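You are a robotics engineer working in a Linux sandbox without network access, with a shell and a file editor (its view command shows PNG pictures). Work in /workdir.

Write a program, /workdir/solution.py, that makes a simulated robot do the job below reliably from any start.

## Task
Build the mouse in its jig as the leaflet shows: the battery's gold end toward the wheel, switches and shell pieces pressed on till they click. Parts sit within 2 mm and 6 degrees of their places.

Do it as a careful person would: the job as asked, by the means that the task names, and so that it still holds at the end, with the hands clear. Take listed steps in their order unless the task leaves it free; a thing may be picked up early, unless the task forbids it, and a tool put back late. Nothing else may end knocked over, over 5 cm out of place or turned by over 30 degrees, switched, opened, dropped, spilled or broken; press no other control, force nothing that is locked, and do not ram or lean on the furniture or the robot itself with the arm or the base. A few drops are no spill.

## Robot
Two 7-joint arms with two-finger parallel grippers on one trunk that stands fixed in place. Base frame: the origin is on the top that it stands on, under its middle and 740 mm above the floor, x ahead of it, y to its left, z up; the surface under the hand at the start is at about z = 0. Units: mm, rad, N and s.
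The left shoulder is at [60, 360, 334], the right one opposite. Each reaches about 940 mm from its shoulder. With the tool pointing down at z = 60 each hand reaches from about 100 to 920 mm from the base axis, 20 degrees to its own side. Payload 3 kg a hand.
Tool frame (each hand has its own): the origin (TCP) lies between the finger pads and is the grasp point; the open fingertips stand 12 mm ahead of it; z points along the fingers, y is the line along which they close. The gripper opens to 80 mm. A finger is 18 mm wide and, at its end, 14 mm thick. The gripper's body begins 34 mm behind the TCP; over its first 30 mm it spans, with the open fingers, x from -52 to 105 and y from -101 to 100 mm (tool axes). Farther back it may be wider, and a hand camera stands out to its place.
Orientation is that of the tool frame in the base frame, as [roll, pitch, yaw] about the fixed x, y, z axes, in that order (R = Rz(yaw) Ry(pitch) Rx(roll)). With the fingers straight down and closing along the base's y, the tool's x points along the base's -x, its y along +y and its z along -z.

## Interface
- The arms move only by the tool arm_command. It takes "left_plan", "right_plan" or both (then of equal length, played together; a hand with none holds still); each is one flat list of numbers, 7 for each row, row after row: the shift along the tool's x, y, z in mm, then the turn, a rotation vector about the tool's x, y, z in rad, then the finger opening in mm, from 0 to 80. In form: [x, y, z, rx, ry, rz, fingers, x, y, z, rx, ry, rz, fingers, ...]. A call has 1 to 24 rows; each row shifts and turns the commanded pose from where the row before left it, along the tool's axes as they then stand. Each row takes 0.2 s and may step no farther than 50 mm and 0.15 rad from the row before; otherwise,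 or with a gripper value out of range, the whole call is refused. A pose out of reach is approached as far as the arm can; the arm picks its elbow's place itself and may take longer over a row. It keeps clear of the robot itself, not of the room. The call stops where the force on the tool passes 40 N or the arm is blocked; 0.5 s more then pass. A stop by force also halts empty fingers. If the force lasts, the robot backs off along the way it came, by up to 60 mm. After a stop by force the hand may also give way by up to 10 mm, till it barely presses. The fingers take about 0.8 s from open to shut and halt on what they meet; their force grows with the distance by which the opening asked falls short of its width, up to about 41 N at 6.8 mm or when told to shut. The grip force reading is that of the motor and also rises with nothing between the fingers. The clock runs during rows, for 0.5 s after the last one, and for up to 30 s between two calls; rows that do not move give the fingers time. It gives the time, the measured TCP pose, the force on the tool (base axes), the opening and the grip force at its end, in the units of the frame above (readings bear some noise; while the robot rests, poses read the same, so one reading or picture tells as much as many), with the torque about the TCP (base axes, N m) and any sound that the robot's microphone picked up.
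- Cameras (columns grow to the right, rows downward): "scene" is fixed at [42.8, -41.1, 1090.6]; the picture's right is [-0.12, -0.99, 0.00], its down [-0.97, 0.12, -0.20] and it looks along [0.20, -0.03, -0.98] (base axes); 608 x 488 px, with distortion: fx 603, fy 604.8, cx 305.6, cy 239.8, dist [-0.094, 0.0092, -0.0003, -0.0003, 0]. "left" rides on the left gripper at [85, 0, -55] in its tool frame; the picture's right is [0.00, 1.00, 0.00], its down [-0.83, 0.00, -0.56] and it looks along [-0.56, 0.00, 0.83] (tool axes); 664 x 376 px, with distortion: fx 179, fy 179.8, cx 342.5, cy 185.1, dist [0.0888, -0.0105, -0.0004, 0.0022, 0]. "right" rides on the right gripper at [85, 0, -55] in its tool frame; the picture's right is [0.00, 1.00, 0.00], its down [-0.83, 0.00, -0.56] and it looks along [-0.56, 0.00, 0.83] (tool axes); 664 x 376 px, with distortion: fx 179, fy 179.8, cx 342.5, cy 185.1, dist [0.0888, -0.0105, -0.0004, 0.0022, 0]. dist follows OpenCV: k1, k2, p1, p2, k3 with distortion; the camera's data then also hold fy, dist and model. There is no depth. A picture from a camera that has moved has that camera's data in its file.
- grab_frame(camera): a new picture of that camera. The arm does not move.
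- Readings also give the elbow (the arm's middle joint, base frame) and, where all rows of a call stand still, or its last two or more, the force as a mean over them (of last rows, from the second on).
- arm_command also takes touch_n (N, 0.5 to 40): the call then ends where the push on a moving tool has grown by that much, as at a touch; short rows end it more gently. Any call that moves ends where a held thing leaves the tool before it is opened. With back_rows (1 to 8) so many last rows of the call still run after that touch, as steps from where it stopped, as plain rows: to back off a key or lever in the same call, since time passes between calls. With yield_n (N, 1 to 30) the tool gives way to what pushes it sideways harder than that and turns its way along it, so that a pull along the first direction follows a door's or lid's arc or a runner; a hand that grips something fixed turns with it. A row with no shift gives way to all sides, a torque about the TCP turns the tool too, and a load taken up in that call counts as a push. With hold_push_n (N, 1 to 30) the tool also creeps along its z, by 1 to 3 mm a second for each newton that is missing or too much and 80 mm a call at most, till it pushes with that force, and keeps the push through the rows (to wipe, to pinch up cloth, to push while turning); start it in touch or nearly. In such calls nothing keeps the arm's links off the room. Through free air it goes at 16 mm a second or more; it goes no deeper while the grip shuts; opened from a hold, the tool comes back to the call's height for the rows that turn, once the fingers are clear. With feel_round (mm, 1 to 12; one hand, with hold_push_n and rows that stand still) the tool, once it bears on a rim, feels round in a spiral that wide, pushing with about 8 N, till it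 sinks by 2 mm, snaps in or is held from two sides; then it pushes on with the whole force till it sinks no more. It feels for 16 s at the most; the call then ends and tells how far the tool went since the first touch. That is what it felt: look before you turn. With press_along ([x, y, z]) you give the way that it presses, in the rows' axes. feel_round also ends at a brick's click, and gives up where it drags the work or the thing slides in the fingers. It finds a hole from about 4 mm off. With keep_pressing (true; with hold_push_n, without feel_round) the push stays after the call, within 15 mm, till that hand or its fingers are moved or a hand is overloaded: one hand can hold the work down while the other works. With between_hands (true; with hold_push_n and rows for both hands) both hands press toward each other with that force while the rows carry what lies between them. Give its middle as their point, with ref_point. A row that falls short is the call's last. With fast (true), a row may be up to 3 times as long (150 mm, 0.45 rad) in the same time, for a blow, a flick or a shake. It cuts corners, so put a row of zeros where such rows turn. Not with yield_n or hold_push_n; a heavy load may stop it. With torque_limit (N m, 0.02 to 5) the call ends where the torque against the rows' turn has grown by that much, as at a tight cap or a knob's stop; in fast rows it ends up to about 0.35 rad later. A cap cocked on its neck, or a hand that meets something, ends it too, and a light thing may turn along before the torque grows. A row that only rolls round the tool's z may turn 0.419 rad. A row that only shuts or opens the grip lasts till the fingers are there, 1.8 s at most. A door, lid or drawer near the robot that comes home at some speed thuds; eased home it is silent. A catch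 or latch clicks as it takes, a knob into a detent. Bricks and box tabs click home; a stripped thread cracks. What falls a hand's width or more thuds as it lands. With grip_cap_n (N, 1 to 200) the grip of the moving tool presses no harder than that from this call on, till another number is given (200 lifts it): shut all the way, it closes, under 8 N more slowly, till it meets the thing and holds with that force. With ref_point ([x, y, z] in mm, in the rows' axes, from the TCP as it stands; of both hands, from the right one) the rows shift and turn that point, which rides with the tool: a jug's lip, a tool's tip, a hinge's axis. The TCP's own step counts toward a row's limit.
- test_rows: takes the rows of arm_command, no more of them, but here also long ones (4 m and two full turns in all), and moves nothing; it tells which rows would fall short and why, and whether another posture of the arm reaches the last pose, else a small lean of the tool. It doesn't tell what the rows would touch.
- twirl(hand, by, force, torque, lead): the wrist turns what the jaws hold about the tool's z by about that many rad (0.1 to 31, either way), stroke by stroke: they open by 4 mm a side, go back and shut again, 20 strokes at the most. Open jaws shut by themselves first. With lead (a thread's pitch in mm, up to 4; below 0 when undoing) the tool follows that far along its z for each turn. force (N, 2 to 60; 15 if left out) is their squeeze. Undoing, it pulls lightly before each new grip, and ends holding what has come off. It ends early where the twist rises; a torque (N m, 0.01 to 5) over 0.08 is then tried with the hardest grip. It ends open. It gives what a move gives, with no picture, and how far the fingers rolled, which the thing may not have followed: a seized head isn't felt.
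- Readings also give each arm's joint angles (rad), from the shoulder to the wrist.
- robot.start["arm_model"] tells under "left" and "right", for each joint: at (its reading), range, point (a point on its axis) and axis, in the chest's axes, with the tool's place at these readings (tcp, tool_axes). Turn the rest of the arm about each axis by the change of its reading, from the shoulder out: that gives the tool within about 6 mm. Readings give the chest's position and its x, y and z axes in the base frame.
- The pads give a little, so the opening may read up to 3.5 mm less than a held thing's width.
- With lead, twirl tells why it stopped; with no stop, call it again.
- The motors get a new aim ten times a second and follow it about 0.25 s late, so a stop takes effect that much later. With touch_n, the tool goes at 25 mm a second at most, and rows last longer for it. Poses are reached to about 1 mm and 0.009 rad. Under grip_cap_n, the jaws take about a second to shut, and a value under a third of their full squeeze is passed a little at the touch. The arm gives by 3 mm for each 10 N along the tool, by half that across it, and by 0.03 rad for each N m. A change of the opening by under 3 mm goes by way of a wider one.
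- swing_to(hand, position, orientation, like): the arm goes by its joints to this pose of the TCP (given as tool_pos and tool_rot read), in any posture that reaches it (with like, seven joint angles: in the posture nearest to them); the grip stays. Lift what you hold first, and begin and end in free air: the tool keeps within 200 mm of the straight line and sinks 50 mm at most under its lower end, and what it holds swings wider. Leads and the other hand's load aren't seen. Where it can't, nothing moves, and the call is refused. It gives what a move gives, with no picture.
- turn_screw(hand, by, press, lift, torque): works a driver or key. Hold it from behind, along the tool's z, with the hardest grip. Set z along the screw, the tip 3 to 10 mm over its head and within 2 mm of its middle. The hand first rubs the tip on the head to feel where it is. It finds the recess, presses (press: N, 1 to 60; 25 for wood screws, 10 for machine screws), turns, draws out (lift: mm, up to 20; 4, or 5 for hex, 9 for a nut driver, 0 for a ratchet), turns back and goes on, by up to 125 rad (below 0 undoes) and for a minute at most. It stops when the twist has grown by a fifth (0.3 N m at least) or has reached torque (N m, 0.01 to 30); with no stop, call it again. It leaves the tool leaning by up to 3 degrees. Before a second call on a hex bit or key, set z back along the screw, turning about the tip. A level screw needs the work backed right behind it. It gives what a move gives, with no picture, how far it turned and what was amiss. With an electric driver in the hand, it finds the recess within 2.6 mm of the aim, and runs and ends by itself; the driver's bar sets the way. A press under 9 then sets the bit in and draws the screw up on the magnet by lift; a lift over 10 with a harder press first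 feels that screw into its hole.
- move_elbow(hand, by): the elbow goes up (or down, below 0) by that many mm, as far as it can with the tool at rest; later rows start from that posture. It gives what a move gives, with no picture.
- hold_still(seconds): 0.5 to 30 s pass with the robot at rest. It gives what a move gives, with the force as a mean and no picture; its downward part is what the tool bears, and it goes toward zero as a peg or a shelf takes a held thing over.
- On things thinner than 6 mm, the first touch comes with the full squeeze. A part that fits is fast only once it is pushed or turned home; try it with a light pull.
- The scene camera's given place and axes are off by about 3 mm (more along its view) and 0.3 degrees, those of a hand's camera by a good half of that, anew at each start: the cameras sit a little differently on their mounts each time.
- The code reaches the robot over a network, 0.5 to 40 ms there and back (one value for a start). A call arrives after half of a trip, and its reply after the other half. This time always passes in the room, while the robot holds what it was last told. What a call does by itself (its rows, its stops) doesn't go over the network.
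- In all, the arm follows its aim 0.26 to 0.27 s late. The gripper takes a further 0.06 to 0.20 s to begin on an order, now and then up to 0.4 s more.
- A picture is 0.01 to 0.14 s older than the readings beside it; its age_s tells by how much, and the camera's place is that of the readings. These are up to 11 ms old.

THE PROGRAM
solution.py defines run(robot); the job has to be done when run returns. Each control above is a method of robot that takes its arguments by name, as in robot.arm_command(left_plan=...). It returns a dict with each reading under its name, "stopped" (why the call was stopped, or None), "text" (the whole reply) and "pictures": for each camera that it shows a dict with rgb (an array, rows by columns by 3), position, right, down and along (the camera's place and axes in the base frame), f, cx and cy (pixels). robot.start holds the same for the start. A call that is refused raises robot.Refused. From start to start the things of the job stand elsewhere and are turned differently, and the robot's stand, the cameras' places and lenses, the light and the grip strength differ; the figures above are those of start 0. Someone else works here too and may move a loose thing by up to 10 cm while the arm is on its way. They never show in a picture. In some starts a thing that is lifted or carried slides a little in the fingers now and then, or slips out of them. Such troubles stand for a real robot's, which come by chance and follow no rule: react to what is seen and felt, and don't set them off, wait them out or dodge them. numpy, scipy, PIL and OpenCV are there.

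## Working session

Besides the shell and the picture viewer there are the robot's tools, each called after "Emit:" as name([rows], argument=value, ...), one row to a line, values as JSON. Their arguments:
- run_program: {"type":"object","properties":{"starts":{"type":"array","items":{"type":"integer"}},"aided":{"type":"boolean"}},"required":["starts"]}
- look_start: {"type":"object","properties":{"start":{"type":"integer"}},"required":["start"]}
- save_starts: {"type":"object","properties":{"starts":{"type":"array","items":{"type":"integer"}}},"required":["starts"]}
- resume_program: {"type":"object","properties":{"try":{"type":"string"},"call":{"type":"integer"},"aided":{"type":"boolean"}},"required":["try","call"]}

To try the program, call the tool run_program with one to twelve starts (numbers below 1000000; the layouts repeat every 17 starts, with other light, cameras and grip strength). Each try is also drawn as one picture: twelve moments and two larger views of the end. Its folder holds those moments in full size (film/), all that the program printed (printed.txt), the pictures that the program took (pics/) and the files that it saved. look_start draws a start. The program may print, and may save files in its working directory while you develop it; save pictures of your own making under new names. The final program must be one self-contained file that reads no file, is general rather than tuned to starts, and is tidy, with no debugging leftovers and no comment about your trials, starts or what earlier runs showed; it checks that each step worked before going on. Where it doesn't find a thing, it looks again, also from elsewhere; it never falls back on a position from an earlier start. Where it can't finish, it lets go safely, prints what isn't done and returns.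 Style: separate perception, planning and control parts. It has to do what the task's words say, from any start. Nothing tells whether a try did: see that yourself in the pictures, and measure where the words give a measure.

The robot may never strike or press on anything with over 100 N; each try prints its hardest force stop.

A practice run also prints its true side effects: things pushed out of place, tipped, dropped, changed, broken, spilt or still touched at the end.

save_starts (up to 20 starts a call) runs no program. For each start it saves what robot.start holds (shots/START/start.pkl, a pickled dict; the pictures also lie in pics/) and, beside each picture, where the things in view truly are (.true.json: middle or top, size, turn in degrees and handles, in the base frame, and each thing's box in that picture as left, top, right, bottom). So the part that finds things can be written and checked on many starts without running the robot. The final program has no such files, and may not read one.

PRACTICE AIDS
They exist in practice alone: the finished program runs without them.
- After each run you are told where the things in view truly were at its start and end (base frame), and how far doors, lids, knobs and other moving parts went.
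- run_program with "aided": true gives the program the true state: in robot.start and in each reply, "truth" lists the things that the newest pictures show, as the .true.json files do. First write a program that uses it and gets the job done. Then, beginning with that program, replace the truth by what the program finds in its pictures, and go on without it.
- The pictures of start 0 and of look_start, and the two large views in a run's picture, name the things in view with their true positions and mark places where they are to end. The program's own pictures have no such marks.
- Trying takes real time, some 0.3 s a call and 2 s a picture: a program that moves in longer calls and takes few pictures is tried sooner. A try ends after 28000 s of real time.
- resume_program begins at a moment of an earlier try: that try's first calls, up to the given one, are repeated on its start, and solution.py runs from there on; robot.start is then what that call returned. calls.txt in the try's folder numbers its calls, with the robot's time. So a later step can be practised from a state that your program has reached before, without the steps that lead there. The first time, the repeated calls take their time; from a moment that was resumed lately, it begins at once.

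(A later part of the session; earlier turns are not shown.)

```bash
cd /workdir && cat src/61_scout.py src/60_arm.py
```

```text
# =============================================================================
# CONTROL: looking for things
# =============================================================================

CLOSE = 105.0
MEDIUM = 150.0
FAR = 180.0
# The hand's heading and lean, and where the jig then lies in the tool frame.
CALIBRATION_VIEWS = ((0.3, -0.3, ((55, 100, 79), (95, 0, 79), (55, -100, 79))),
                     (-1.3, 0, ((0, 0, 79), (50, 0, 137), (20, 60, 97))),
                     (-2.8, -0.3, ((55, 100, 79), (95, 0, 79), (55, -100, 79), (20, 0, 79))))


def from_above(directions):
    return 4 * (1 - directions[:, 2])


class Scout:
    """Carries the hands' cameras about and keeps the bench up to date."""

    def __init__(self, robot, arms, bench, planner):
        self.robot, self.arms, self.bench, self.planner = robot, arms, bench, planner
        self.last_seen = None
        self.mouse_pictures = []

    def clear_view(self):
        for arm in self.arms:
            high = raised(pose(DOWN, arm.pose[:3, 3]), 340)
            arm.move(high, shifted(high, X * min(450 - high[0, 3], 0)))
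        for arm in sorted(self.arms, key=lambda arm: -arm.pose[1, 3] * np.sign(arm.kin.shoulder[1])):
            arm.park()

    def overviews(self):
        """Pictures of the whole table: from the scene camera, then from each hand held high."""
        data = self.robot.grab_frame(camera="scene")["pictures"]["scene"]
        yield Picture(data, stated_pose(data))
        for arm in self.arms:
            arm.travel(pose(turn(Y * 0.4) @ DOWN, arm.aim[:3, 3] * (0.95, 0.25, 0.75)))
            picture = arm.picture()
            arm.park()
            yield picture

    def find_board(self):
        """Finds the jig, and by its pins the true places of the hands' cameras."""
        self.clear_view()
        self.bench.set_jig(needed(next((jig for jig in map(find_jig, self.overviews()) if jig is not None), None),
                                  "the jig was not found"))
        self.bench.set_jig(needed(find_jig(self.look(self.bench.jig[:3, 3], from_above, 200)), "the jig was not found"))
        for arm in self.arms:
            arm.other.park()
            if self.calibrate(arm) < 15:
                raise Setback("the jig's pins were not found")

    def calibrate(self, arm):
        shots, side = [], np.sign(arm.kin.shoulder[1])
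        for heading, lean, places in CALIBRATION_VIEWS:
            rotation = turn(Z * side * heading) @ turn(Y * lean) @ DOWN
            tools = np.array([raised(pose(rotation, self.bench.jig[:3, 3] - rotation @ place), 85) for place in places])
            for tool in tools[self.planner.hand_clearance(tools) > 10]:
                approach = cheapest(self.planner.approaches(arm, [[tool]], [0], arm.other.balls))
                if approach:
                    arm.follow(approach)
                    shots.append(arm.shot())
        jig, sightings = arm.camera.calibrate(shots, self.bench.jig)
        self.bench.set_jig(jig)
        print('  calibrated', arm.side, sightings, pstr(jig), pstr(arm.camera.error))
        return sightings

    def follow_board(self):
        """Sees by the mouse whether the work board has been pushed, with all that lies on it."""
        base, picture = self.bench.base, self.look(self.bench.base[:3, 3], from_above, MEDIUM)
        mouse = find_near(self.bench.mouse(), [picture], base, [], reach=(50, 50, 0), sway=(0, 0, 0.2),
                          leeway=SLIDING * (50, 50, 1, 1, 1, 5))
        print('  board', LOG.n, dstr(mouse.pose, base), round(mouse.quality, 2))
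        if mouse.quality > 0.7 and separation(mouse.pose, base)[0] > 3:
            self.bench.move_board(mouse.pose @ inverse(base))

    def look(self, target, price, distance):
        for _ in range(4):
            approach = self.planner.viewpoint(target, distance, price)
            try:
                if approach:
                    approach.arm.other.park()
                    approach.arm.follow(approach)
                    return approach.arm.picture()
            except Setback as e:
                print('  !!', e, approach.postures)
                approach.arm.move(shifted(approach.arm.aim, 30 * Z))
        raise Setback("no camera can be brought there")

    def look_aside(self, target, pictures, marks=None, without=(), distance=CLOSE):
        """A close picture at a clear angle to the others, from where the marks are not hidden."""
        marks = np.r_[target[:2], self.bench.level(target) + 2][None] if marks is None else marks

        def cost(directions):
            angles = np.arccos(np.clip(directions @ unit([p.pose[:3, 3] - target for p in pictures]).T, -1, 1))
            return 3 * np.square(angles - 1).sum(1) + 1.5 * self.bench.hiding(marks, directions, without)

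        return self.look(target, cost, distance)

    def look_twice(self, find, target):
        above = self.look(target, from_above, CLOSE)
        return [above, self.look_aside(target, [above], find.marks, [find])]

    def examine(self, place, sought=None):
        """Looks closely at a place and notes the parts that lie there."""
        pictures = [self.look(place, from_above, CLOSE)]
        ground, kinds = GroundMap(pictures[0], self.bench), dict.fromkeys(step.kind for step in self.bench.unfitted())
        for spot in itertools.islice(iter(lambda: ground.spot_at(place), None), 3):
            find = None
            for count, any_way in ((2, False), (3, False), (3, True))[:3 if spot.weight > 35 else 1]:
                if len(pictures) < count:
                    pictures.append(self.look_aside(place, pictures))
                fresh = ground.identify(spot, pictures, kinds, sought, any_way)
                find = max(fresh, find, key=merit) if any_way else fresh
                if find and find.quality > 0.72:
                    break
            print('  examined', LOG.n, place.round(), round(spot.weight), len(pictures), any_way, find and (find.kind.name, find.centre.round(1), round(float(find.quality), 2)))
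            if find is None:
                break
            find.sure = np.linalg.norm(find.centre - place) < 20
            self.bench.add(find)
        return ground

    def search(self, sought, half_width, reach=np.inf):
        """Looks over the table, outward from where a part was last seen, for one kind or for all that is missing."""
        def wanted():
            return [sought] * (len(self.bench.known(sought)) <= count) if sought else self.bench.missing()

        count = len(self.bench.known(sought))
        hunt = Hunt(self.bench, self.last_seen * (1, 1, 0), half_width, reach)
        while wanted() and len(hunt.examined) < 30:
            (promise, place), target = hunt.best_lead(wanted()), hunt.next_target()
            if target is None and (place is None or np.isfinite(reach) and promise < 0.8):
                return
            with contextlib.suppress(Setback):
                if promise > 1.2 or target is None:
                    hunt.examined.append(place)
                    hunt.add(self.examine(place, sought), place)
                else:
                    hunt.give_up(target)
                    hunt.add(GroundMap(self.look(target, from_above, FAR), self.bench), target)

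    def survey(self):
        """Finds all the parts. The wheel comes in a stand, where it is looked at when its turn comes."""
        self.bench.loose = [Find(WHEEL, self.bench.jig @ WHEEL_STAND)]
        self.last_seen = self.bench.jig[:3, 3]
        self.search(None, 390)

    def review(self, find):
        """Measures a loose part anew, and forgets it if it is no longer there."""
        fresh = find_near(find.kind, self.look_twice(find, find.centre), find.pose, self.bench.scenery([find]),
                          reach=(5, 5, 0), sway=(0, 0, 0.3), leeway=RESTING)
        print('  review', LOG.n, dstr(fresh.pose, find.pose, find.kind.shape.centre), round(fresh.quality, 2))
        self.forget(find)
        fresh.sure, fresh.steady = True, mismatch(find.kind, fresh.pose, find.pose) < 1.5
        fresh.misses = find.misses * fresh.steady
        if fresh.misses > 1:
            self.bench.phantoms.append(fresh)
        elif fresh.quality > (0.4 if fresh.steady else np.clip(0.8 * find.quality, 0.4, 0.6)):
            self.bench.loose.append(fresh)

    def forget(self, find):
        self.bench.loose.remove(find)
        self.last_seen = find.centre

    def seek(self, kind):
        """Looks ever more widely for one more part of a kind, and tells whether it was found."""
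        count = len(self.bench.known(kind))
        searches = [lambda: self.search(kind, 560, 120), lambda: self.search(kind, 390),
                    self.survey_anew, lambda: self.search(kind, 560)]
        over_mouse = np.linalg.norm((self.last_seen - self.bench.base[:3, 3])[:2]) < 90
        searches.insert(1 if over_mouse else 2, lambda: self.search_mouse(kind))
        while searches and len(self.bench.known(kind)) <= count:
            searches.pop(0)()
        return len(self.bench.known(kind)) > count

    def locate(self, kind):
        """A loose part of this kind, seen from close by."""
        for attempt in range(8):
            if not self.bench.known(kind) and not self.seek(kind):
                break
            find = self.bench.known(kind)[-1]
            if find.sure:
                return find
            self.review(find)
            if attempt and not self.bench.known(kind):
                self.bench.phantoms.append(find)
        raise Defeat("it was not found")

    def survey_anew(self):
        """Finds all the parts again, since one may have been moved or taken for another."""
        self.bench.loose, self.bench.phantoms = self.bench.known(WHEEL), []
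        self.search(None, 390)

    def search_mouse(self, kind):
        """Looks for a part that has fallen onto the mouse: three pictures suggest where, two more must bear it out."""
        middle, things, finds = apply(self.bench.base, DECK * Z), self.bench.things(), []
        pictures = [self.look(middle, from_above, MEDIUM)]
        places = apply(self.bench.base, lattice(20, 30, 60, 0))
        places = [place for place in places if may_have_colours(pictures[0], place + DECK * Z, kind)]
        places.sort(key=lambda place: np.linalg.norm(place - self.last_seen))
        for place, height in itertools.product(places, (4, 15)):
            while len(pictures) < 5:
                pictures.append(self.look_aside(middle, pictures, middle[None] + 20 * Z, distance=130))
            guess = find_lying(kind, pictures[:3], place + height * Z, 14, things, True)
            find = judge(kind, views_of(pictures[3:], guess.centre, 1.3 * kind.shape.radius, things=things), guess.pose)
            print('  in mouse', LOG.n, apply(inverse(self.bench.base), find.centre).round(), round(float(guess.quality), 2), round(float(find.quality), 2))
            if min(guess.quality, find.quality) > 0.58 and self.bench.is_possible(find):
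                finds.append(replace(find, sure=True))
                if find.quality > 0.75:
                    break
        self.bench.loose += sorted(finds, key=merit)[-1:]

    def checks(self, step):
        """Finds the mouse, which has play in the jig, and the newest part in it: from two sides, then from four."""
        part = Find(step.kind, self.bench.goal(step))
        target = (part.centre + self.bench.base[:3, 3]) / 2
        pictures = self.mouse_pictures = self.look_twice(part, target)
        for count in (2, 4):
            while len(pictures) < count:
                pictures.append(self.look_aside(target, pictures, part.marks))
            others = [(HOLDERS, self.bench.jig), (step.kind.shape, part.pose)]
            mouse = find_near(self.bench.mouse(), pictures, self.bench.base, others,
                              reach=(3, 3, 0), sway=(0, 0, 0.031), leeway=SLIDING, fine=True)
            self.bench.move_base(mouse.pose)
            scene = step.kind, pictures, self.bench.goal(step), self.bench.things()
            find = find_near(*scene)
            if step.clicks:
                seated = find_near(*scene, reach=(0, 0, 0), sway=(0, 0, 0), leeway=TIGHT)
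                find = seated if seated.quality > 0.8 * find.quality else find
            print('  base', LOG.n, pstr(inverse(self.bench.jig) @ mouse.pose), round(mouse.quality, 2), 'placed', dstr(inverse(mouse.pose) @ find.pose, inverse(mouse.pose) @ self.bench.goal(step), step.kind.shape.centre), round(find.quality, 2), truly(find))
            yield find

    def displaced(self):
        """The steps whose parts lie loosely in the mouse and, by the last check's pictures, are no longer in place."""
        steps = []
        for step, part in self.bench.fitted.items():
            if step.kind in (WHEEL, BATTERY, WEIGHT):
                things = self.bench.things([part])
                directions = unit([picture.pose[:3, 3] - part.centre for picture in self.mouse_pictures])
                if self.bench.hiding(part.marks, directions, [part]).min() < 0.5:
                    find = find_near(step.kind, self.mouse_pictures, part.pose, things,
                                     reach=(1, 1, 0), sway=(0, 0, 0), leeway=RESTING)
                    print('   still', step.kind.name, round(find.quality, 2), dstr(find.pose, part.pose))
                    steps += [step] * bool(find.quality < 0.4 or np.linalg.norm(find.centre - part.centre) > 1.5)
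        return steps
# =============================================================================
# CONTROL: moving the arms
# =============================================================================

GRIP = 25.0
PUSH = 12.0
GENTLE = 7.0
EMPTY = 0.3


class Setback(Exception):
    """A step did not work; it may be tried again."""


class Defeat(Exception):
    """There is no use in trying again."""


def needed(plan, complaint):
    if plan is None:
        raise Setback(complaint)
    return plan


class Ear:
    """Counts how often a part has snapped home, and how often one has popped off again."""

    def __init__(self):
        self.snaps = self.pops = 0

    def hear(self, sounds):
        self.snaps += sounds.count("snap")
        self.pops += sounds.count("pop")


class Arm:
    """One arm with its gripper and camera."""

    def __init__(self, robot, side, readings, room, ear):
        self.robot, self.side, self.readings, self.ear = robot, side, readings, ear
        self.kin = Kinematics(readings["arm_model"][side], np.array(readings["chest position"]))
        self.reach = Reach(self.kin, room)
        self.other = None
        self.aim = self.pose
        self.opening = min(80.0, self.width)
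        self.camera = HandCamera()
        self.held = self.lost = None
        self.bumps = 0
        self.gentle = False

    def read(self, name):
        return np.array(self.readings[f"{self.side}_{name}"], float)

    @property
    def pose(self):
        return pose(Rotation.from_euler("xyz", self.read("tool_rot")).as_matrix(), self.read("tool_pos"))

    @property
    def joints(self):
        return self.read("joint angles")

    @property
    def width(self):
        return float(self.read("grip_width"))

    @property
    def force(self):
        return self.read("contact_force")

    @property
    def balls(self):
        return self.kin.balls(self.joints)[0]

    def call(self, control, **arguments):
        reply = getattr(self.robot, control)(**arguments)
        self.readings.update(reply)
        self.ear.hear(str(reply.get("heard")))
        stopped = reply["stopped"] or ""
        self.bumps += any(word in stopped for word in ("passed its limit", "blocked"))
        if self.bumps > 4:
            self.bumps = 0
            raise Defeat(f"the {self.side} arm keeps meeting things")
        for arm in (self, self.other):
            if arm.held and (arm.width < EMPTY or arm is self and "left the tool" in stopped):
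                arm.held, arm.lost, self.aim = None, Find(arm.held.kind, arm.pose @ arm.held.pose), self.pose
                raise Setback("it slipped out of the fingers")
        return reply

    def rows(self, targets, step):
        rows, at = [], self.aim
        for target in targets:
            shift = target[:3, 3] - at[:3, 3]
            twist = turn_vector(at[:3, :3].T @ target[:3, :3])
            count = int(max(np.linalg.norm(shift) / step, np.linalg.norm(twist) / 0.14)) + 1
            for i in range(count):
                axes = at[:3, :3] @ turn(twist * i / count)
                rows.append([*(axes.T @ shift / count), *(twist / count), self.opening])
            at = target
        return rows

    def move(self, *targets, step=45.0, rest=0, **options):
        """Goes straight through the targets and returns why it stopped early, or None."""
        rows = self.rows(targets, step) + [[0] * 6 + [self.opening]] * rest
        self.aim = targets[-1].copy() if targets else self.aim
        for first in range(0, len(rows), 24):
            plan = [float(v) for row in rows[first:first + 24] for v in row]
            reply = self.call("arm_command", **{f"{self.side}_plan": plan}, **options)
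            stopped = reply["stopped"] or ("out of reach" if "out of reach" in reply["text"] else None)
            if stopped or "hold_push_n" in options or "yield_n" in options:
                self.aim = self.pose
            if stopped:
                return stopped
        return None

    def travel(self, *targets, **options):
        stopped = self.move(*targets, **options)
        if stopped:
            self.reach.refused.append(self.joints)
            raise Setback(f"the {self.side} arm stopped on its way: {stopped}")

    def set_fingers(self, opening, force=None):
        self.opening = float(np.clip(opening, 0, 80))
        self.gentle = force == GENTLE if force else self.gentle
        self.move(rest=2, **({"grip_cap_n": force} if force else {}))

    def release(self):
        """Stops pushing, opens a little, and opens further if the fingers have come to straddle something."""
        self.held = None
        if self.pose[2, 3] > self.aim[2, 3] + 0.4:
            self.move(shifted(self.aim, Z * (self.pose[2, 3] - self.aim[2, 3])))
        self.set_fingers(self.width + RELEASE + 1)
        if self.width > self.opening + 1:
            self.set_fingers(self.width + RELEASE)

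    def swing_straight(self, joints, target):
        """Goes by the joints to a posture; where that is refused, the tool traces the same way."""
        try:
            reply = self.call("swing_to", hand=self.side, position=target[:3, 3].tolist(), like=joints.tolist(),
                              orientation=Rotation.from_matrix(target[:3, :3]).as_euler("xyz").tolist())
        except self.robot.Refused:
            between = np.linspace(self.joints, joints, 3 + int(np.abs(joints - self.joints).max() / 0.12))[1:-1]
            self.reach.refused.append(joints)
            self.travel(*self.kin.forward(between)[0], target, rest=1)
            self.reach.refused.pop()
            return
        self.aim = self.pose if reply["stopped"] else target.copy()
        if reply["stopped"]:
            self.reach.refused.append(joints)
            raise Setback(f"the {self.side} arm stopped in a swing: {reply['stopped']}")

    def swing(self, joints, target):
        """Goes by the joints to a posture, round whatever is in the way."""
        way = self.reach.way(self.joints, joints, self.other.balls)
        if way is None:
            self.reach.refused.append(joints)
            raise Setback(f"the {self.side} arm finds no free way")
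        for via in way[:-1]:
            self.swing_straight(via, self.kin.forward(via)[0][0])
        self.swing_straight(joints, target)

    def park(self):
        """Waits beside the work board, out of the other arm's way."""
        target = pose(DOWN, self.kin.shoulder * (1, 1, 0) + (320, np.sign(self.kin.shoulder[1]) * 110, 470))
        if separation(self.pose, target)[0] > 20:
            self.swing(self.reach.postures([[target]])[0][0, 0], target)

    def follow(self, approach, stages=None):
        self.swing(approach.postures[0], approach.path[0])
        if self.gentle and not self.held:
            self.set_fingers(self.opening, GRIP)
        if approach.path[1:stages]:
            self.travel(*approach.path[1:stages], rest=1)

    def glide(self, target):
        """Goes a short way by the joints, which ends more exactly than a straight move."""
        self.swing_straight(self.kin.solve(target, [self.joints], 8, relax=False)[0][0], target)

    def shot(self):
        data = self.robot.grab_frame(camera=self.side)["pictures"][self.side]
        hands = {arm.side: (arm.width, arm.pose) for arm in (self, self.other)}
        return {**data, "side": self.side, "tool": self.pose, "hands": hands}

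    def picture(self):
        return self.camera.picture(self.shot())
```

```bash
cd /workdir && cat src/00_head.py src/42_grasp.py; cat ot.sh; cat dev_s.py; cat hs.py
```

```text
"""Builds the wireless mouse in its jig with a two-armed robot."""

import contextlib
import functools
import itertools
from dataclasses import astuple, dataclass, field, replace

import cv2
import numpy as np
from scipy import ndimage
from scipy.optimize import least_squares
from scipy.spatial import ConvexHull, cKDTree
from scipy.spatial.transform import Rotation


# =============================================================================
# GEOMETRY (millimetres and radians; a pose is a 4 x 4 matrix)
# =============================================================================

X, Y, Z = np.eye(3)
DOWN = np.diag([-1.0, 1.0, -1.0])


def unit(v):
    v = np.asarray(v, float)
    return v / np.maximum(np.linalg.norm(v, axis=-1, keepdims=True), 1e-12)


def turn(vector):
    return Rotation.from_rotvec(vector).as_matrix()


def turn_vector(matrix):
    return Rotation.from_matrix(matrix).as_rotvec()


def pose(rotation=None, position=(0, 0, 0)):
    result = np.eye(4)
    if rotation is not None:
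        result[:3, :3] = rotation
    result[:3, 3] = position
    return result


def inverse(p):
    return pose(p[:3, :3].T, -p[:3, :3].T @ p[:3, 3])


def apply(p, points):
    return np.asarray(points, float) @ p[:3, :3].T + p[:3, 3]


def apply_each(poses, points):
    return points @ poses[:, :3, :3].transpose(0, 2, 1) + poses[:, None, :3, 3]


def shifted(p, shift):
    result = np.array(p)
    result[..., :3, 3] += shift
    return result


def turned_about(p, vector, point):
    rotation = turn(vector)
    return pose(rotation, point - rotation @ point) @ p


def difference(a, b):
    """The shift and the turn that lead from pose b to pose a, in the common axes."""
    return a[:3, 3] - b[:3, 3], turn_vector(a[:3, :3] @ b[:3, :3].T)


def halfway(a, b):
    shift, twist = difference(a, b)
    return pose(turn(twist / 2) @ b[:3, :3], b[:3, 3] + shift / 2)


def separation(a, b):
    return tuple(float(np.linalg.norm(d)) for d in difference(a, b))


def tool_axes(along, closing):
    along = unit(along)
    closing = unit(closing - along * np.dot(closing, along))
    return np.column_stack([np.cross(closing, along), closing, along])


def box_distance(points, low, high):
    """Signed distance to a box whose edges follow the axes."""
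    d = np.maximum(np.asarray(low) - points, points - np.asarray(high))
    return np.linalg.norm(np.maximum(d, 0), axis=-1) + np.minimum(d.max(axis=-1), 0)


def segment_distance(points, a, b):
    a, b = np.asarray(a, float), np.asarray(b, float)
    share = np.clip((points - a) @ (b - a) / np.dot(b - a, b - a), 0, 1)
    return np.linalg.norm(points - a - share[..., None] * (b - a), axis=-1)
@dataclass
class Grasps:
    """Tool poses in a part's frame, with the part's width between the pads and a cost for each."""
    poses: np.ndarray
    widths: np.ndarray
    costs: np.ndarray

    def __getitem__(self, chosen):
        return Grasps(self.poses[chosen], self.widths[chosen], self.costs[chosen])


@functools.cache
def grasps_of(kind):
    found = []
    for point, span, cost, swing in map(astuple, kind.holds):
        axes = tool_axes(np.cross(span, np.cross(span, Z)), span)
        local = apply(inverse(pose(axes, point)), kind.shape.skin)
        reach = np.linalg.norm(span) / 2 + 1.5
        off_axis = np.hypot(local[:, 0], local[:, 2])
        core = local[(off_axis < max(2 + reach / 6, off_axis.min() + 1)) & (np.abs(local[:, 1]) < reach), 1]
        width, middle = np.ptp(core), (core.min() + core.max()) / 2
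        local[:, 1] -= middle
        angles = np.arange(-11, 13) * np.pi / 12
        for angle, depth, aside in itertools.product(angles[np.abs(angles) <= swing], (0, 4, 8, 9.6), (0, -5.5, 5.5)):
            offset = pose(turn(Y * angle)) @ pose(None, (-aside, 0, -depth))
            x, y, z = apply(inverse(offset), local).T
            beyond = np.abs(y) - width / 2
            if ((np.abs(x) < 9.7) & (z < TIP + 1.4) & (beyond > 0.9) & (beyond < 19)).any() or z.min() < -30:
                continue
            on_pad = (np.abs(x) < 8.5) & (z < TIP) & (z > -5) & (np.abs(beyond) < 0.8)
            patches = [np.c_[x, z][on_pad & (side * y > 0)] for side in (-1, 1)]
            if min(map(len, patches)) == 0:
                continue
            spread = max(np.sqrt(patch.var(0).sum()) for patch in patches)
            bite = min(TIP - patch[:, 1].min() for patch in patches)
            price = cost + 1.5 / (1 + spread) + 1.5 * np.exp(-bite / 2.5) + 0.04 * abs(aside)
            found += [(pose(axes, point + axes[:, 1] * middle) @ offset @ flip, width, price) for flip in spins(Z, 2)]
    return Grasps(*map(np.array, zip(*found)))


def makeshift_grasps(find, tools):
    """Centres the fingers on whatever lies between them at these poses, and keeps the poses that would hold it."""
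    shape, found = find.kind.shape, []
    points = np.float32(apply(find.pose, thinned(shape.skin, max(1, shape.radius / 18)))).T
    for batch in np.array_split(tools, 1 + len(tools) // 200):
        back = np.float32(np.linalg.inv(batch))
        x, y, z = (back[:, :3, :3] @ points + back[:, :3, 3:]).transpose(1, 0, 2)

        def span(values, chosen):
            return np.where(chosen, values, 999).min(1), np.where(chosen, values, -999).max(1)

        swept = np.minimum(9 - np.abs(x), TIP - z)
        inset = np.where(z > -6, swept, -9)
        (low, high), inner, outer = span(y, inset > 0), span(y, inset > 2), span(y, swept > -1.5)
        width, sides = high - low, [(inset > 0) & (np.abs(y - side[:, None]) < 0.7) for side in (low, high)]
        apart = [np.maximum(np.maximum(a[0] - b[1], b[0] - a[1]), 0)
                 for a, b in ([span(v, side) for side in sides] for v in (x, z))]
        skew, wedge = np.hypot(*apart) / np.maximum(width + 4, 1), (np.ptp(outer, axis=0) - width) / 3
        bite = np.minimum(*(span(inset, np.abs(y - side[:, None]) < 0.3)[1] for side in (low, high)))
        costs = 3 * skew + 3 * wedge + 3 * np.exp(-np.maximum(bite, 0) / 2.5)
        batch = batch.copy()
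        batch[:, :3, 3] += batch[:, :3, 1] * (low + high)[:, None] / 2
        fine = (inner[1] - inner[0] > 1.6) & (width < 68) & (skew < 0.5) & (wedge < 0.5) & (bite > 2.3)
        found.append((batch[fine], width[fine], costs[fine]))
    return Grasps(*map(np.concatenate, zip(*found)))


def thinned(points, spacing):
    return points[np.unique(np.round(points / spacing), axis=0, return_index=True)[1]]


def gaps_to_boxes(x, y, z, boxes):
    """For each row of points, the least distance to any of the boxes, down to -1 inside them."""
    least = np.inf
    for middle, half in zip(np.float32(boxes.mean(1)), np.float32(np.ptp(boxes, axis=1) / 2 - 1)):
        squares = sum(np.square(np.maximum(np.abs(v - m) - h, 0)) for v, m, h in zip((x, y, z), middle, half))
        least = np.minimum(least, squares.min(1, initial=1e6))
    return np.sqrt(least) - 1


def gaps_to_points(tools, openings, points, fingers):
    """For each tool pose, how far its fingers, or else its body, stay from the points."""
    gaps, points = [np.zeros(0)], np.float32(points).T
    for first in range(0, len(tools), 32):
        batch = np.float32(np.linalg.inv(tools[first:first + 32]))
        x, y, z = (batch[:, :3, :3] @ points + batch[:, :3, 3:]).transpose(1, 0, 2)
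        if fingers:
            y = np.abs(y) - np.float32(openings[first:first + 32, None] / 2)
        gaps.append(gaps_to_boxes(x, y, z, FINGER_BOXES if fingers else BODY_BOXES))
    return np.concatenate(gaps)


def gaps_between_hands(relative, opening, other_opening):
    """For each pose of the other tool in this tool's frame, the gap between the hands' fingers and between the rest."""
    theirs = relative[:, :3, :3].transpose(0, 2, 1)
    mine = np.broadcast_to(np.eye(3), theirs.shape)
    axes = np.concatenate([mine, theirs, unit(np.cross(mine[:, :, None], theirs[:, None]).reshape(-1, 9, 3) + 1e-6)], 1)
    local = axes @ relative[:, :3, :3]
    a, b = hand_boxes(opening), hand_boxes(other_opening)
    middles = (np.float32(axes @ a.mean(1).T)[..., None],
               np.float32(local @ b.mean(1).T + axes @ relative[:, :3, 3:])[:, :, None])
    halves = (np.float32(np.abs(axes) @ np.ptp(a, axis=1).T)[..., None],
              np.float32(np.abs(local) @ np.ptp(b, axis=1).T)[:, :, None])
    gaps = (np.abs(middles[0] - middles[1]) - halves[0] / 2 - halves[1] / 2).max(1)
    count = 2 * len(FINGER_BOXES)
    return gaps[:, :count, :count].min((1, 2)), np.minimum(gaps[:, count:].min((1, 2)), gaps[:, :, count:].min((1, 2)))


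def skins_of(things):
    return cKDTree(np.concatenate([apply(at, shape.skin) for shape, at in things]))


def crowding(finger_gaps, body_gaps):
    """The cost of passing near things; infinite where there is no room."""
    cost = 2 * np.exp(-np.maximum(finger_gaps, 0) / 0.8) + 2 * np.exp(-np.maximum(body_gaps, 0) / 4)
    return np.where((finger_gaps > 0.4) & (body_gaps > 2), cost, np.inf)


def beside(grasp, width, others):
    """Grasps for the second hand, with the cost of coming near the first, which holds the part already."""
    costs = others.costs.copy()
    for taken in np.unique(others.widths):
        alike = others.widths == taken
        fingers, rest = gaps_between_hands(inverse(grasp) @ others.poses[alike], width + RELEASE, taken + 1.5 * RELEASE)
        costs[alike] += crowding(fingers - 0.4, rest) + 3 * ramp(rest, 12, 4) + ramp(fingers, 2.5, 1)
    return replace(others, costs=costs)


class Bench:
    """What is known to stand on the table."""

    def __init__(self, room):
        self.room = room
        self.jig = self.base = None
        self.loose = []
        self.fitted = {}
        self.phantoms = []

    def set_jig(self, jig):
        self.jig = self.base = jig
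        self.room.leaflet_foot = jig @ LEAFLET_FOOT

    def goal(self, step):
        """The pose of a part at its place. What stands on the circuit board follows that board."""
        frame = self.base
        if step.place[2] > DECK + PLATE - 0.1 and STEPS[1] in self.fitted:
            board = self.fitted[STEPS[1]].pose
            frame = pose(tool_axes(Z, board[:3, 1]), (*board[:2, 3], frame[2, 3]))
        return frame @ pose(None, step.place)

    def entry(self, step, height):
        """The pose of a part on its way in, this far above its place."""
        return shifted(self.goal(step) @ turned_about(np.eye(4), step.cant, step.foot), height * Z)

    def things(self, without=()):
        parts = [(find.kind.shape, find.pose) for find in [*self.loose, *self.fitted.values()] if find not in without]
        return [(BASE.shape, self.base), (HOLDERS, self.jig)] + parts

    def scenery(self, without=()):
        return self.things(without) + [(BOARD_RIM, self.jig)]

    def mouse(self):
        """The base with the parts in it, as one rigid thing."""
        members = [(BASE.shape, self.base)] + [(find.kind.shape, find.pose) for find in self.fitted.values()]
        solids = [(apply(inverse(self.base) @ at, shape.vertices), shape.triangles, shape.colours)
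                  for shape, at in members]
        return Kind("mouse", BASE.clarity, Shape(solids), [])

    def move_base(self, base):
        for find in self.fitted.values():
            find.pose = base @ inverse(self.base) @ find.pose
        self.base = base

    def move_board(self, motion):
        for find in self.loose:
            if self.level(find.centre) > self.jig[2, 3] - 1:
                find.pose, find.sure = motion @ find.pose, False
        self.jig = motion @ self.jig
        self.move_base(motion @ self.base)

    def known(self, kind):
        return [find for find in self.loose if find.kind is kind]

    def add(self, find):
        """Notes a loose part, in place of an earlier sighting of it close by."""
        stale = [other for other in self.around(find, 0, find.kind.shape.radius) if other.kind is find.kind]
        self.loose = [other for other in self.loose if other not in stale] + [find]

    def around(self, find, nearest, farthest):
        """The loose parts at such distances from a part, the nearer ones first."""
        distances = {other: np.linalg.norm(other.centre - find.centre) for other in self.loose}
        return [other for other in sorted(distances, key=distances.get) if nearest <= distances[other] < farthest]

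    def unfitted(self):
        return [step for step in STEPS if step not in self.fitted]

    def missing(self):
        """The kinds of which fewer have been found than are still needed."""
        return [kind for kind in KINDS if sum(step.kind is kind for step in self.unfitted()) > len(self.known(kind))]

    def hiding(self, targets, directions, without=()):
        """For each direction, the share of the targets that known things hide from there."""
        rays = targets[:, None, None] + directions[:, None] * np.arange(4, 70, 2)[:, None]
        skins = skins_of(self.things(without))
        return ((skins.query(rays, distance_upper_bound=1.3)[0] < 1.3) | (self.ground_gap(rays) < 0)).any(2).mean(0)

    def is_possible(self, find):
        """Whether a part could be there: not inside another one, nor where the fingers have found nothing."""
        skins = skins_of(self.things([find]))
        touching = skins.query(apply(find.pose, find.kind.shape.skin), distance_upper_bound=1)[0] < 0.8
        return touching.mean() < 0.3 and not any(
            other.kind is find.kind and np.linalg.norm(other.centre - find.centre) < 5 for other in self.phantoms)

    def level(self, points):
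        """The height of the board or the table under the points."""
        local = apply(inverse(self.jig), points)[..., :2]
        return self.jig[2, 3] + np.where(box_distance(local, BOARD_LOW[:2], BOARD_HIGH[:2]) < 0, 0, BOARD_LOW[2])

    def free_spot(self):
        """A place on the board, handy for both arms and far from everything, the more so from what is tall."""
        spots = apply(self.jig, lattice(10, 220, 70, 0) + (0, 70, 0))
        taken = thinned(np.concatenate([apply(at, shape.skin) for shape, at in self.things()]), 4) - spots[:, None]
        room = (np.hypot(taken[..., 0], taken[..., 1]) - 3 * np.maximum(taken[..., 2] - 15, 0)).min(1)
        return spots[(np.minimum(room, 55) - 0.1 * np.linalg.norm(spots - (340, 0, 0), axis=1)).argmax()]

    def ground_gap(self, points):
        if points.size > 1e5 and len(points) > 1:
            return np.concatenate([self.ground_gap(half) for half in np.array_split(points, 2)])
        local = apply(inverse(self.jig), points)
        return np.minimum.reduce([box_distance(local, BOARD_LOW, BOARD_HIGH), local[..., 2] - BOARD_LOW[2],
                                  self.room.distance(points)])

    def way_is_clear(self, *tools):
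        """Whether the hand's body passes the room and the ground on straight ways through poses of one attitude."""
        tools = np.concatenate([np.linspace(a, b, 2 + int(separation(a, b)[0] / 12)) for a, b in zip(tools, tools[1:])])
        near = (self.room.distance(apply_each(tools, HAND_BALLS[:, :3])) - HAND_BALLS[:, 3]).min(1) < 35
        return bool(self.ground_gap(apply(tools[0], BODY_SKIN)).min() > 1.5
                    and all(self.room.distance(apply(tool, BODY_SKIN)).min() > 3 for tool in tools[near]))

    def finger_height(self, tools, openings):
        marks = FINGER_MARKS + np.sign(FINGER_MARKS) * Y * np.reshape(openings, (-1, 1, 1)) / 2
        return self.ground_gap(apply_each(tools, marks)).min(1)

    def crowding(self, tools, openings, without=(), slack=0.0):
        """The cost of a hand at each of these poses, which lie near one another. Fingers may brush the ground."""
        openings = np.broadcast_to(openings, len(tools))
        gaps = np.full((2, len(tools)), -1.0)
        alive = np.flatnonzero(tools[:, 2, 2] < -0.3)
        gaps[0, alive] = self.finger_height(tools[alive], openings[alive]) + 1.0
        alive = alive[gaps[0, alive] > -slack]
        gaps[1, alive] = self.ground_gap(apply_each(tools[alive], BODY_MARKS)).min(1)
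        alive = alive[gaps[1, alive] > 0]
        if len(alive):
            points = np.concatenate([apply(at, shape.skin) for shape, at in self.scenery(without)])
            points = points[(np.abs(points - tools[alive[0], :3, 3]) < 200).all(1)]
            distances = cKDTree(tools[alive, :3, 3]).query(points)[0]
            near = points[distances < openings.max() / 2 + 36]
            gaps[0, alive] = np.minimum(gaps[0, alive], gaps_to_points(tools[alive], openings[alive], near, True))
            alive = alive[gaps[0, alive] > -slack]
            far = thinned(points[distances < 160], 4)
            gaps[1, alive] = np.minimum(gaps[1, alive], gaps_to_points(tools[alive], None, far, False) - 2)
        return crowding(gaps[0] + slack, gaps[1])
#!/bin/bash
# ot.sh RUN from to : lines of out.txt between step headers with call numbers in [from,to)
awk -v a=$2 -v b=$3 '/^[0-9]+ /{n=$1} n>=a && n<b' runs/$1/out.txt | sed "/^Traceback/,\$d" | grep -v "REFUSED\|plunger" | sed -E 's/\[[0-9]+s cpu [0-9]+s\]//; s/ +/ /g; s/\[ /[/g; s/ \]/]/g; s/array//g' | cut -c1-170
import sys; sys.path.insert(0,'/workdir')
from drv import *
import random
def run(robot):
    out=sys.stdout; sys.stdout=open('out.txt','w',1)
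    rnd=random.Random(int(np.asarray(robot.start['pictures']['scene']['rgb']).sum())); call=lib.Arm.call; dropped=set()
    def dropping(self,control,**kw):
        r=call(self,control,**kw)
        if self.held and not self.other.held and self.pose[2,3]>70 and self.held.kind not in dropped and len(dropped)<4 and rnd.random()<(0.05 if self.held.kind in STEMMED else 0.1):
            dropped.add(self.held.kind); print('  DROP',lib.LOG.n,self.held.kind.name,self.pose[:3,3])
            return call(self,'arm_command',**{self.side+'_plan':[0]*6+[min(80,self.width+8)]+[0]*6+[min(80,self.width+8)]+[0]*7})
        return r
    lib.Arm.call=dropping
    L=Logged(robot); L.limit=1500; L.setbacks=-10
    try: lib.run(L)
    except Exception: traceback.print_exc(file=sys.stdout)
    print(lib.LOG.n,clock()); sys.stdout=out
    L=open('out.txt').readlines(); print(''.join([l[:110].rstrip()+'\n' for l in L if l.startswith('!!') and 'slipped' not in l][-8:]+L[-2:]))
from drv import *
import glob,collections
for pat in sys.argv[1:]:
  for d in sorted(glob.glob(f'/workdir/runs/{pat}*')):
    run=d.split('/')[-1]
    if not os.path.exists(d+'/log.pkl'): continue
    print(run,' '.join(f'{i}:{r["heard"]}' for i,(n,kw,r,t) in enumerate(read_log(run),1) if r.get('heard')))
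```

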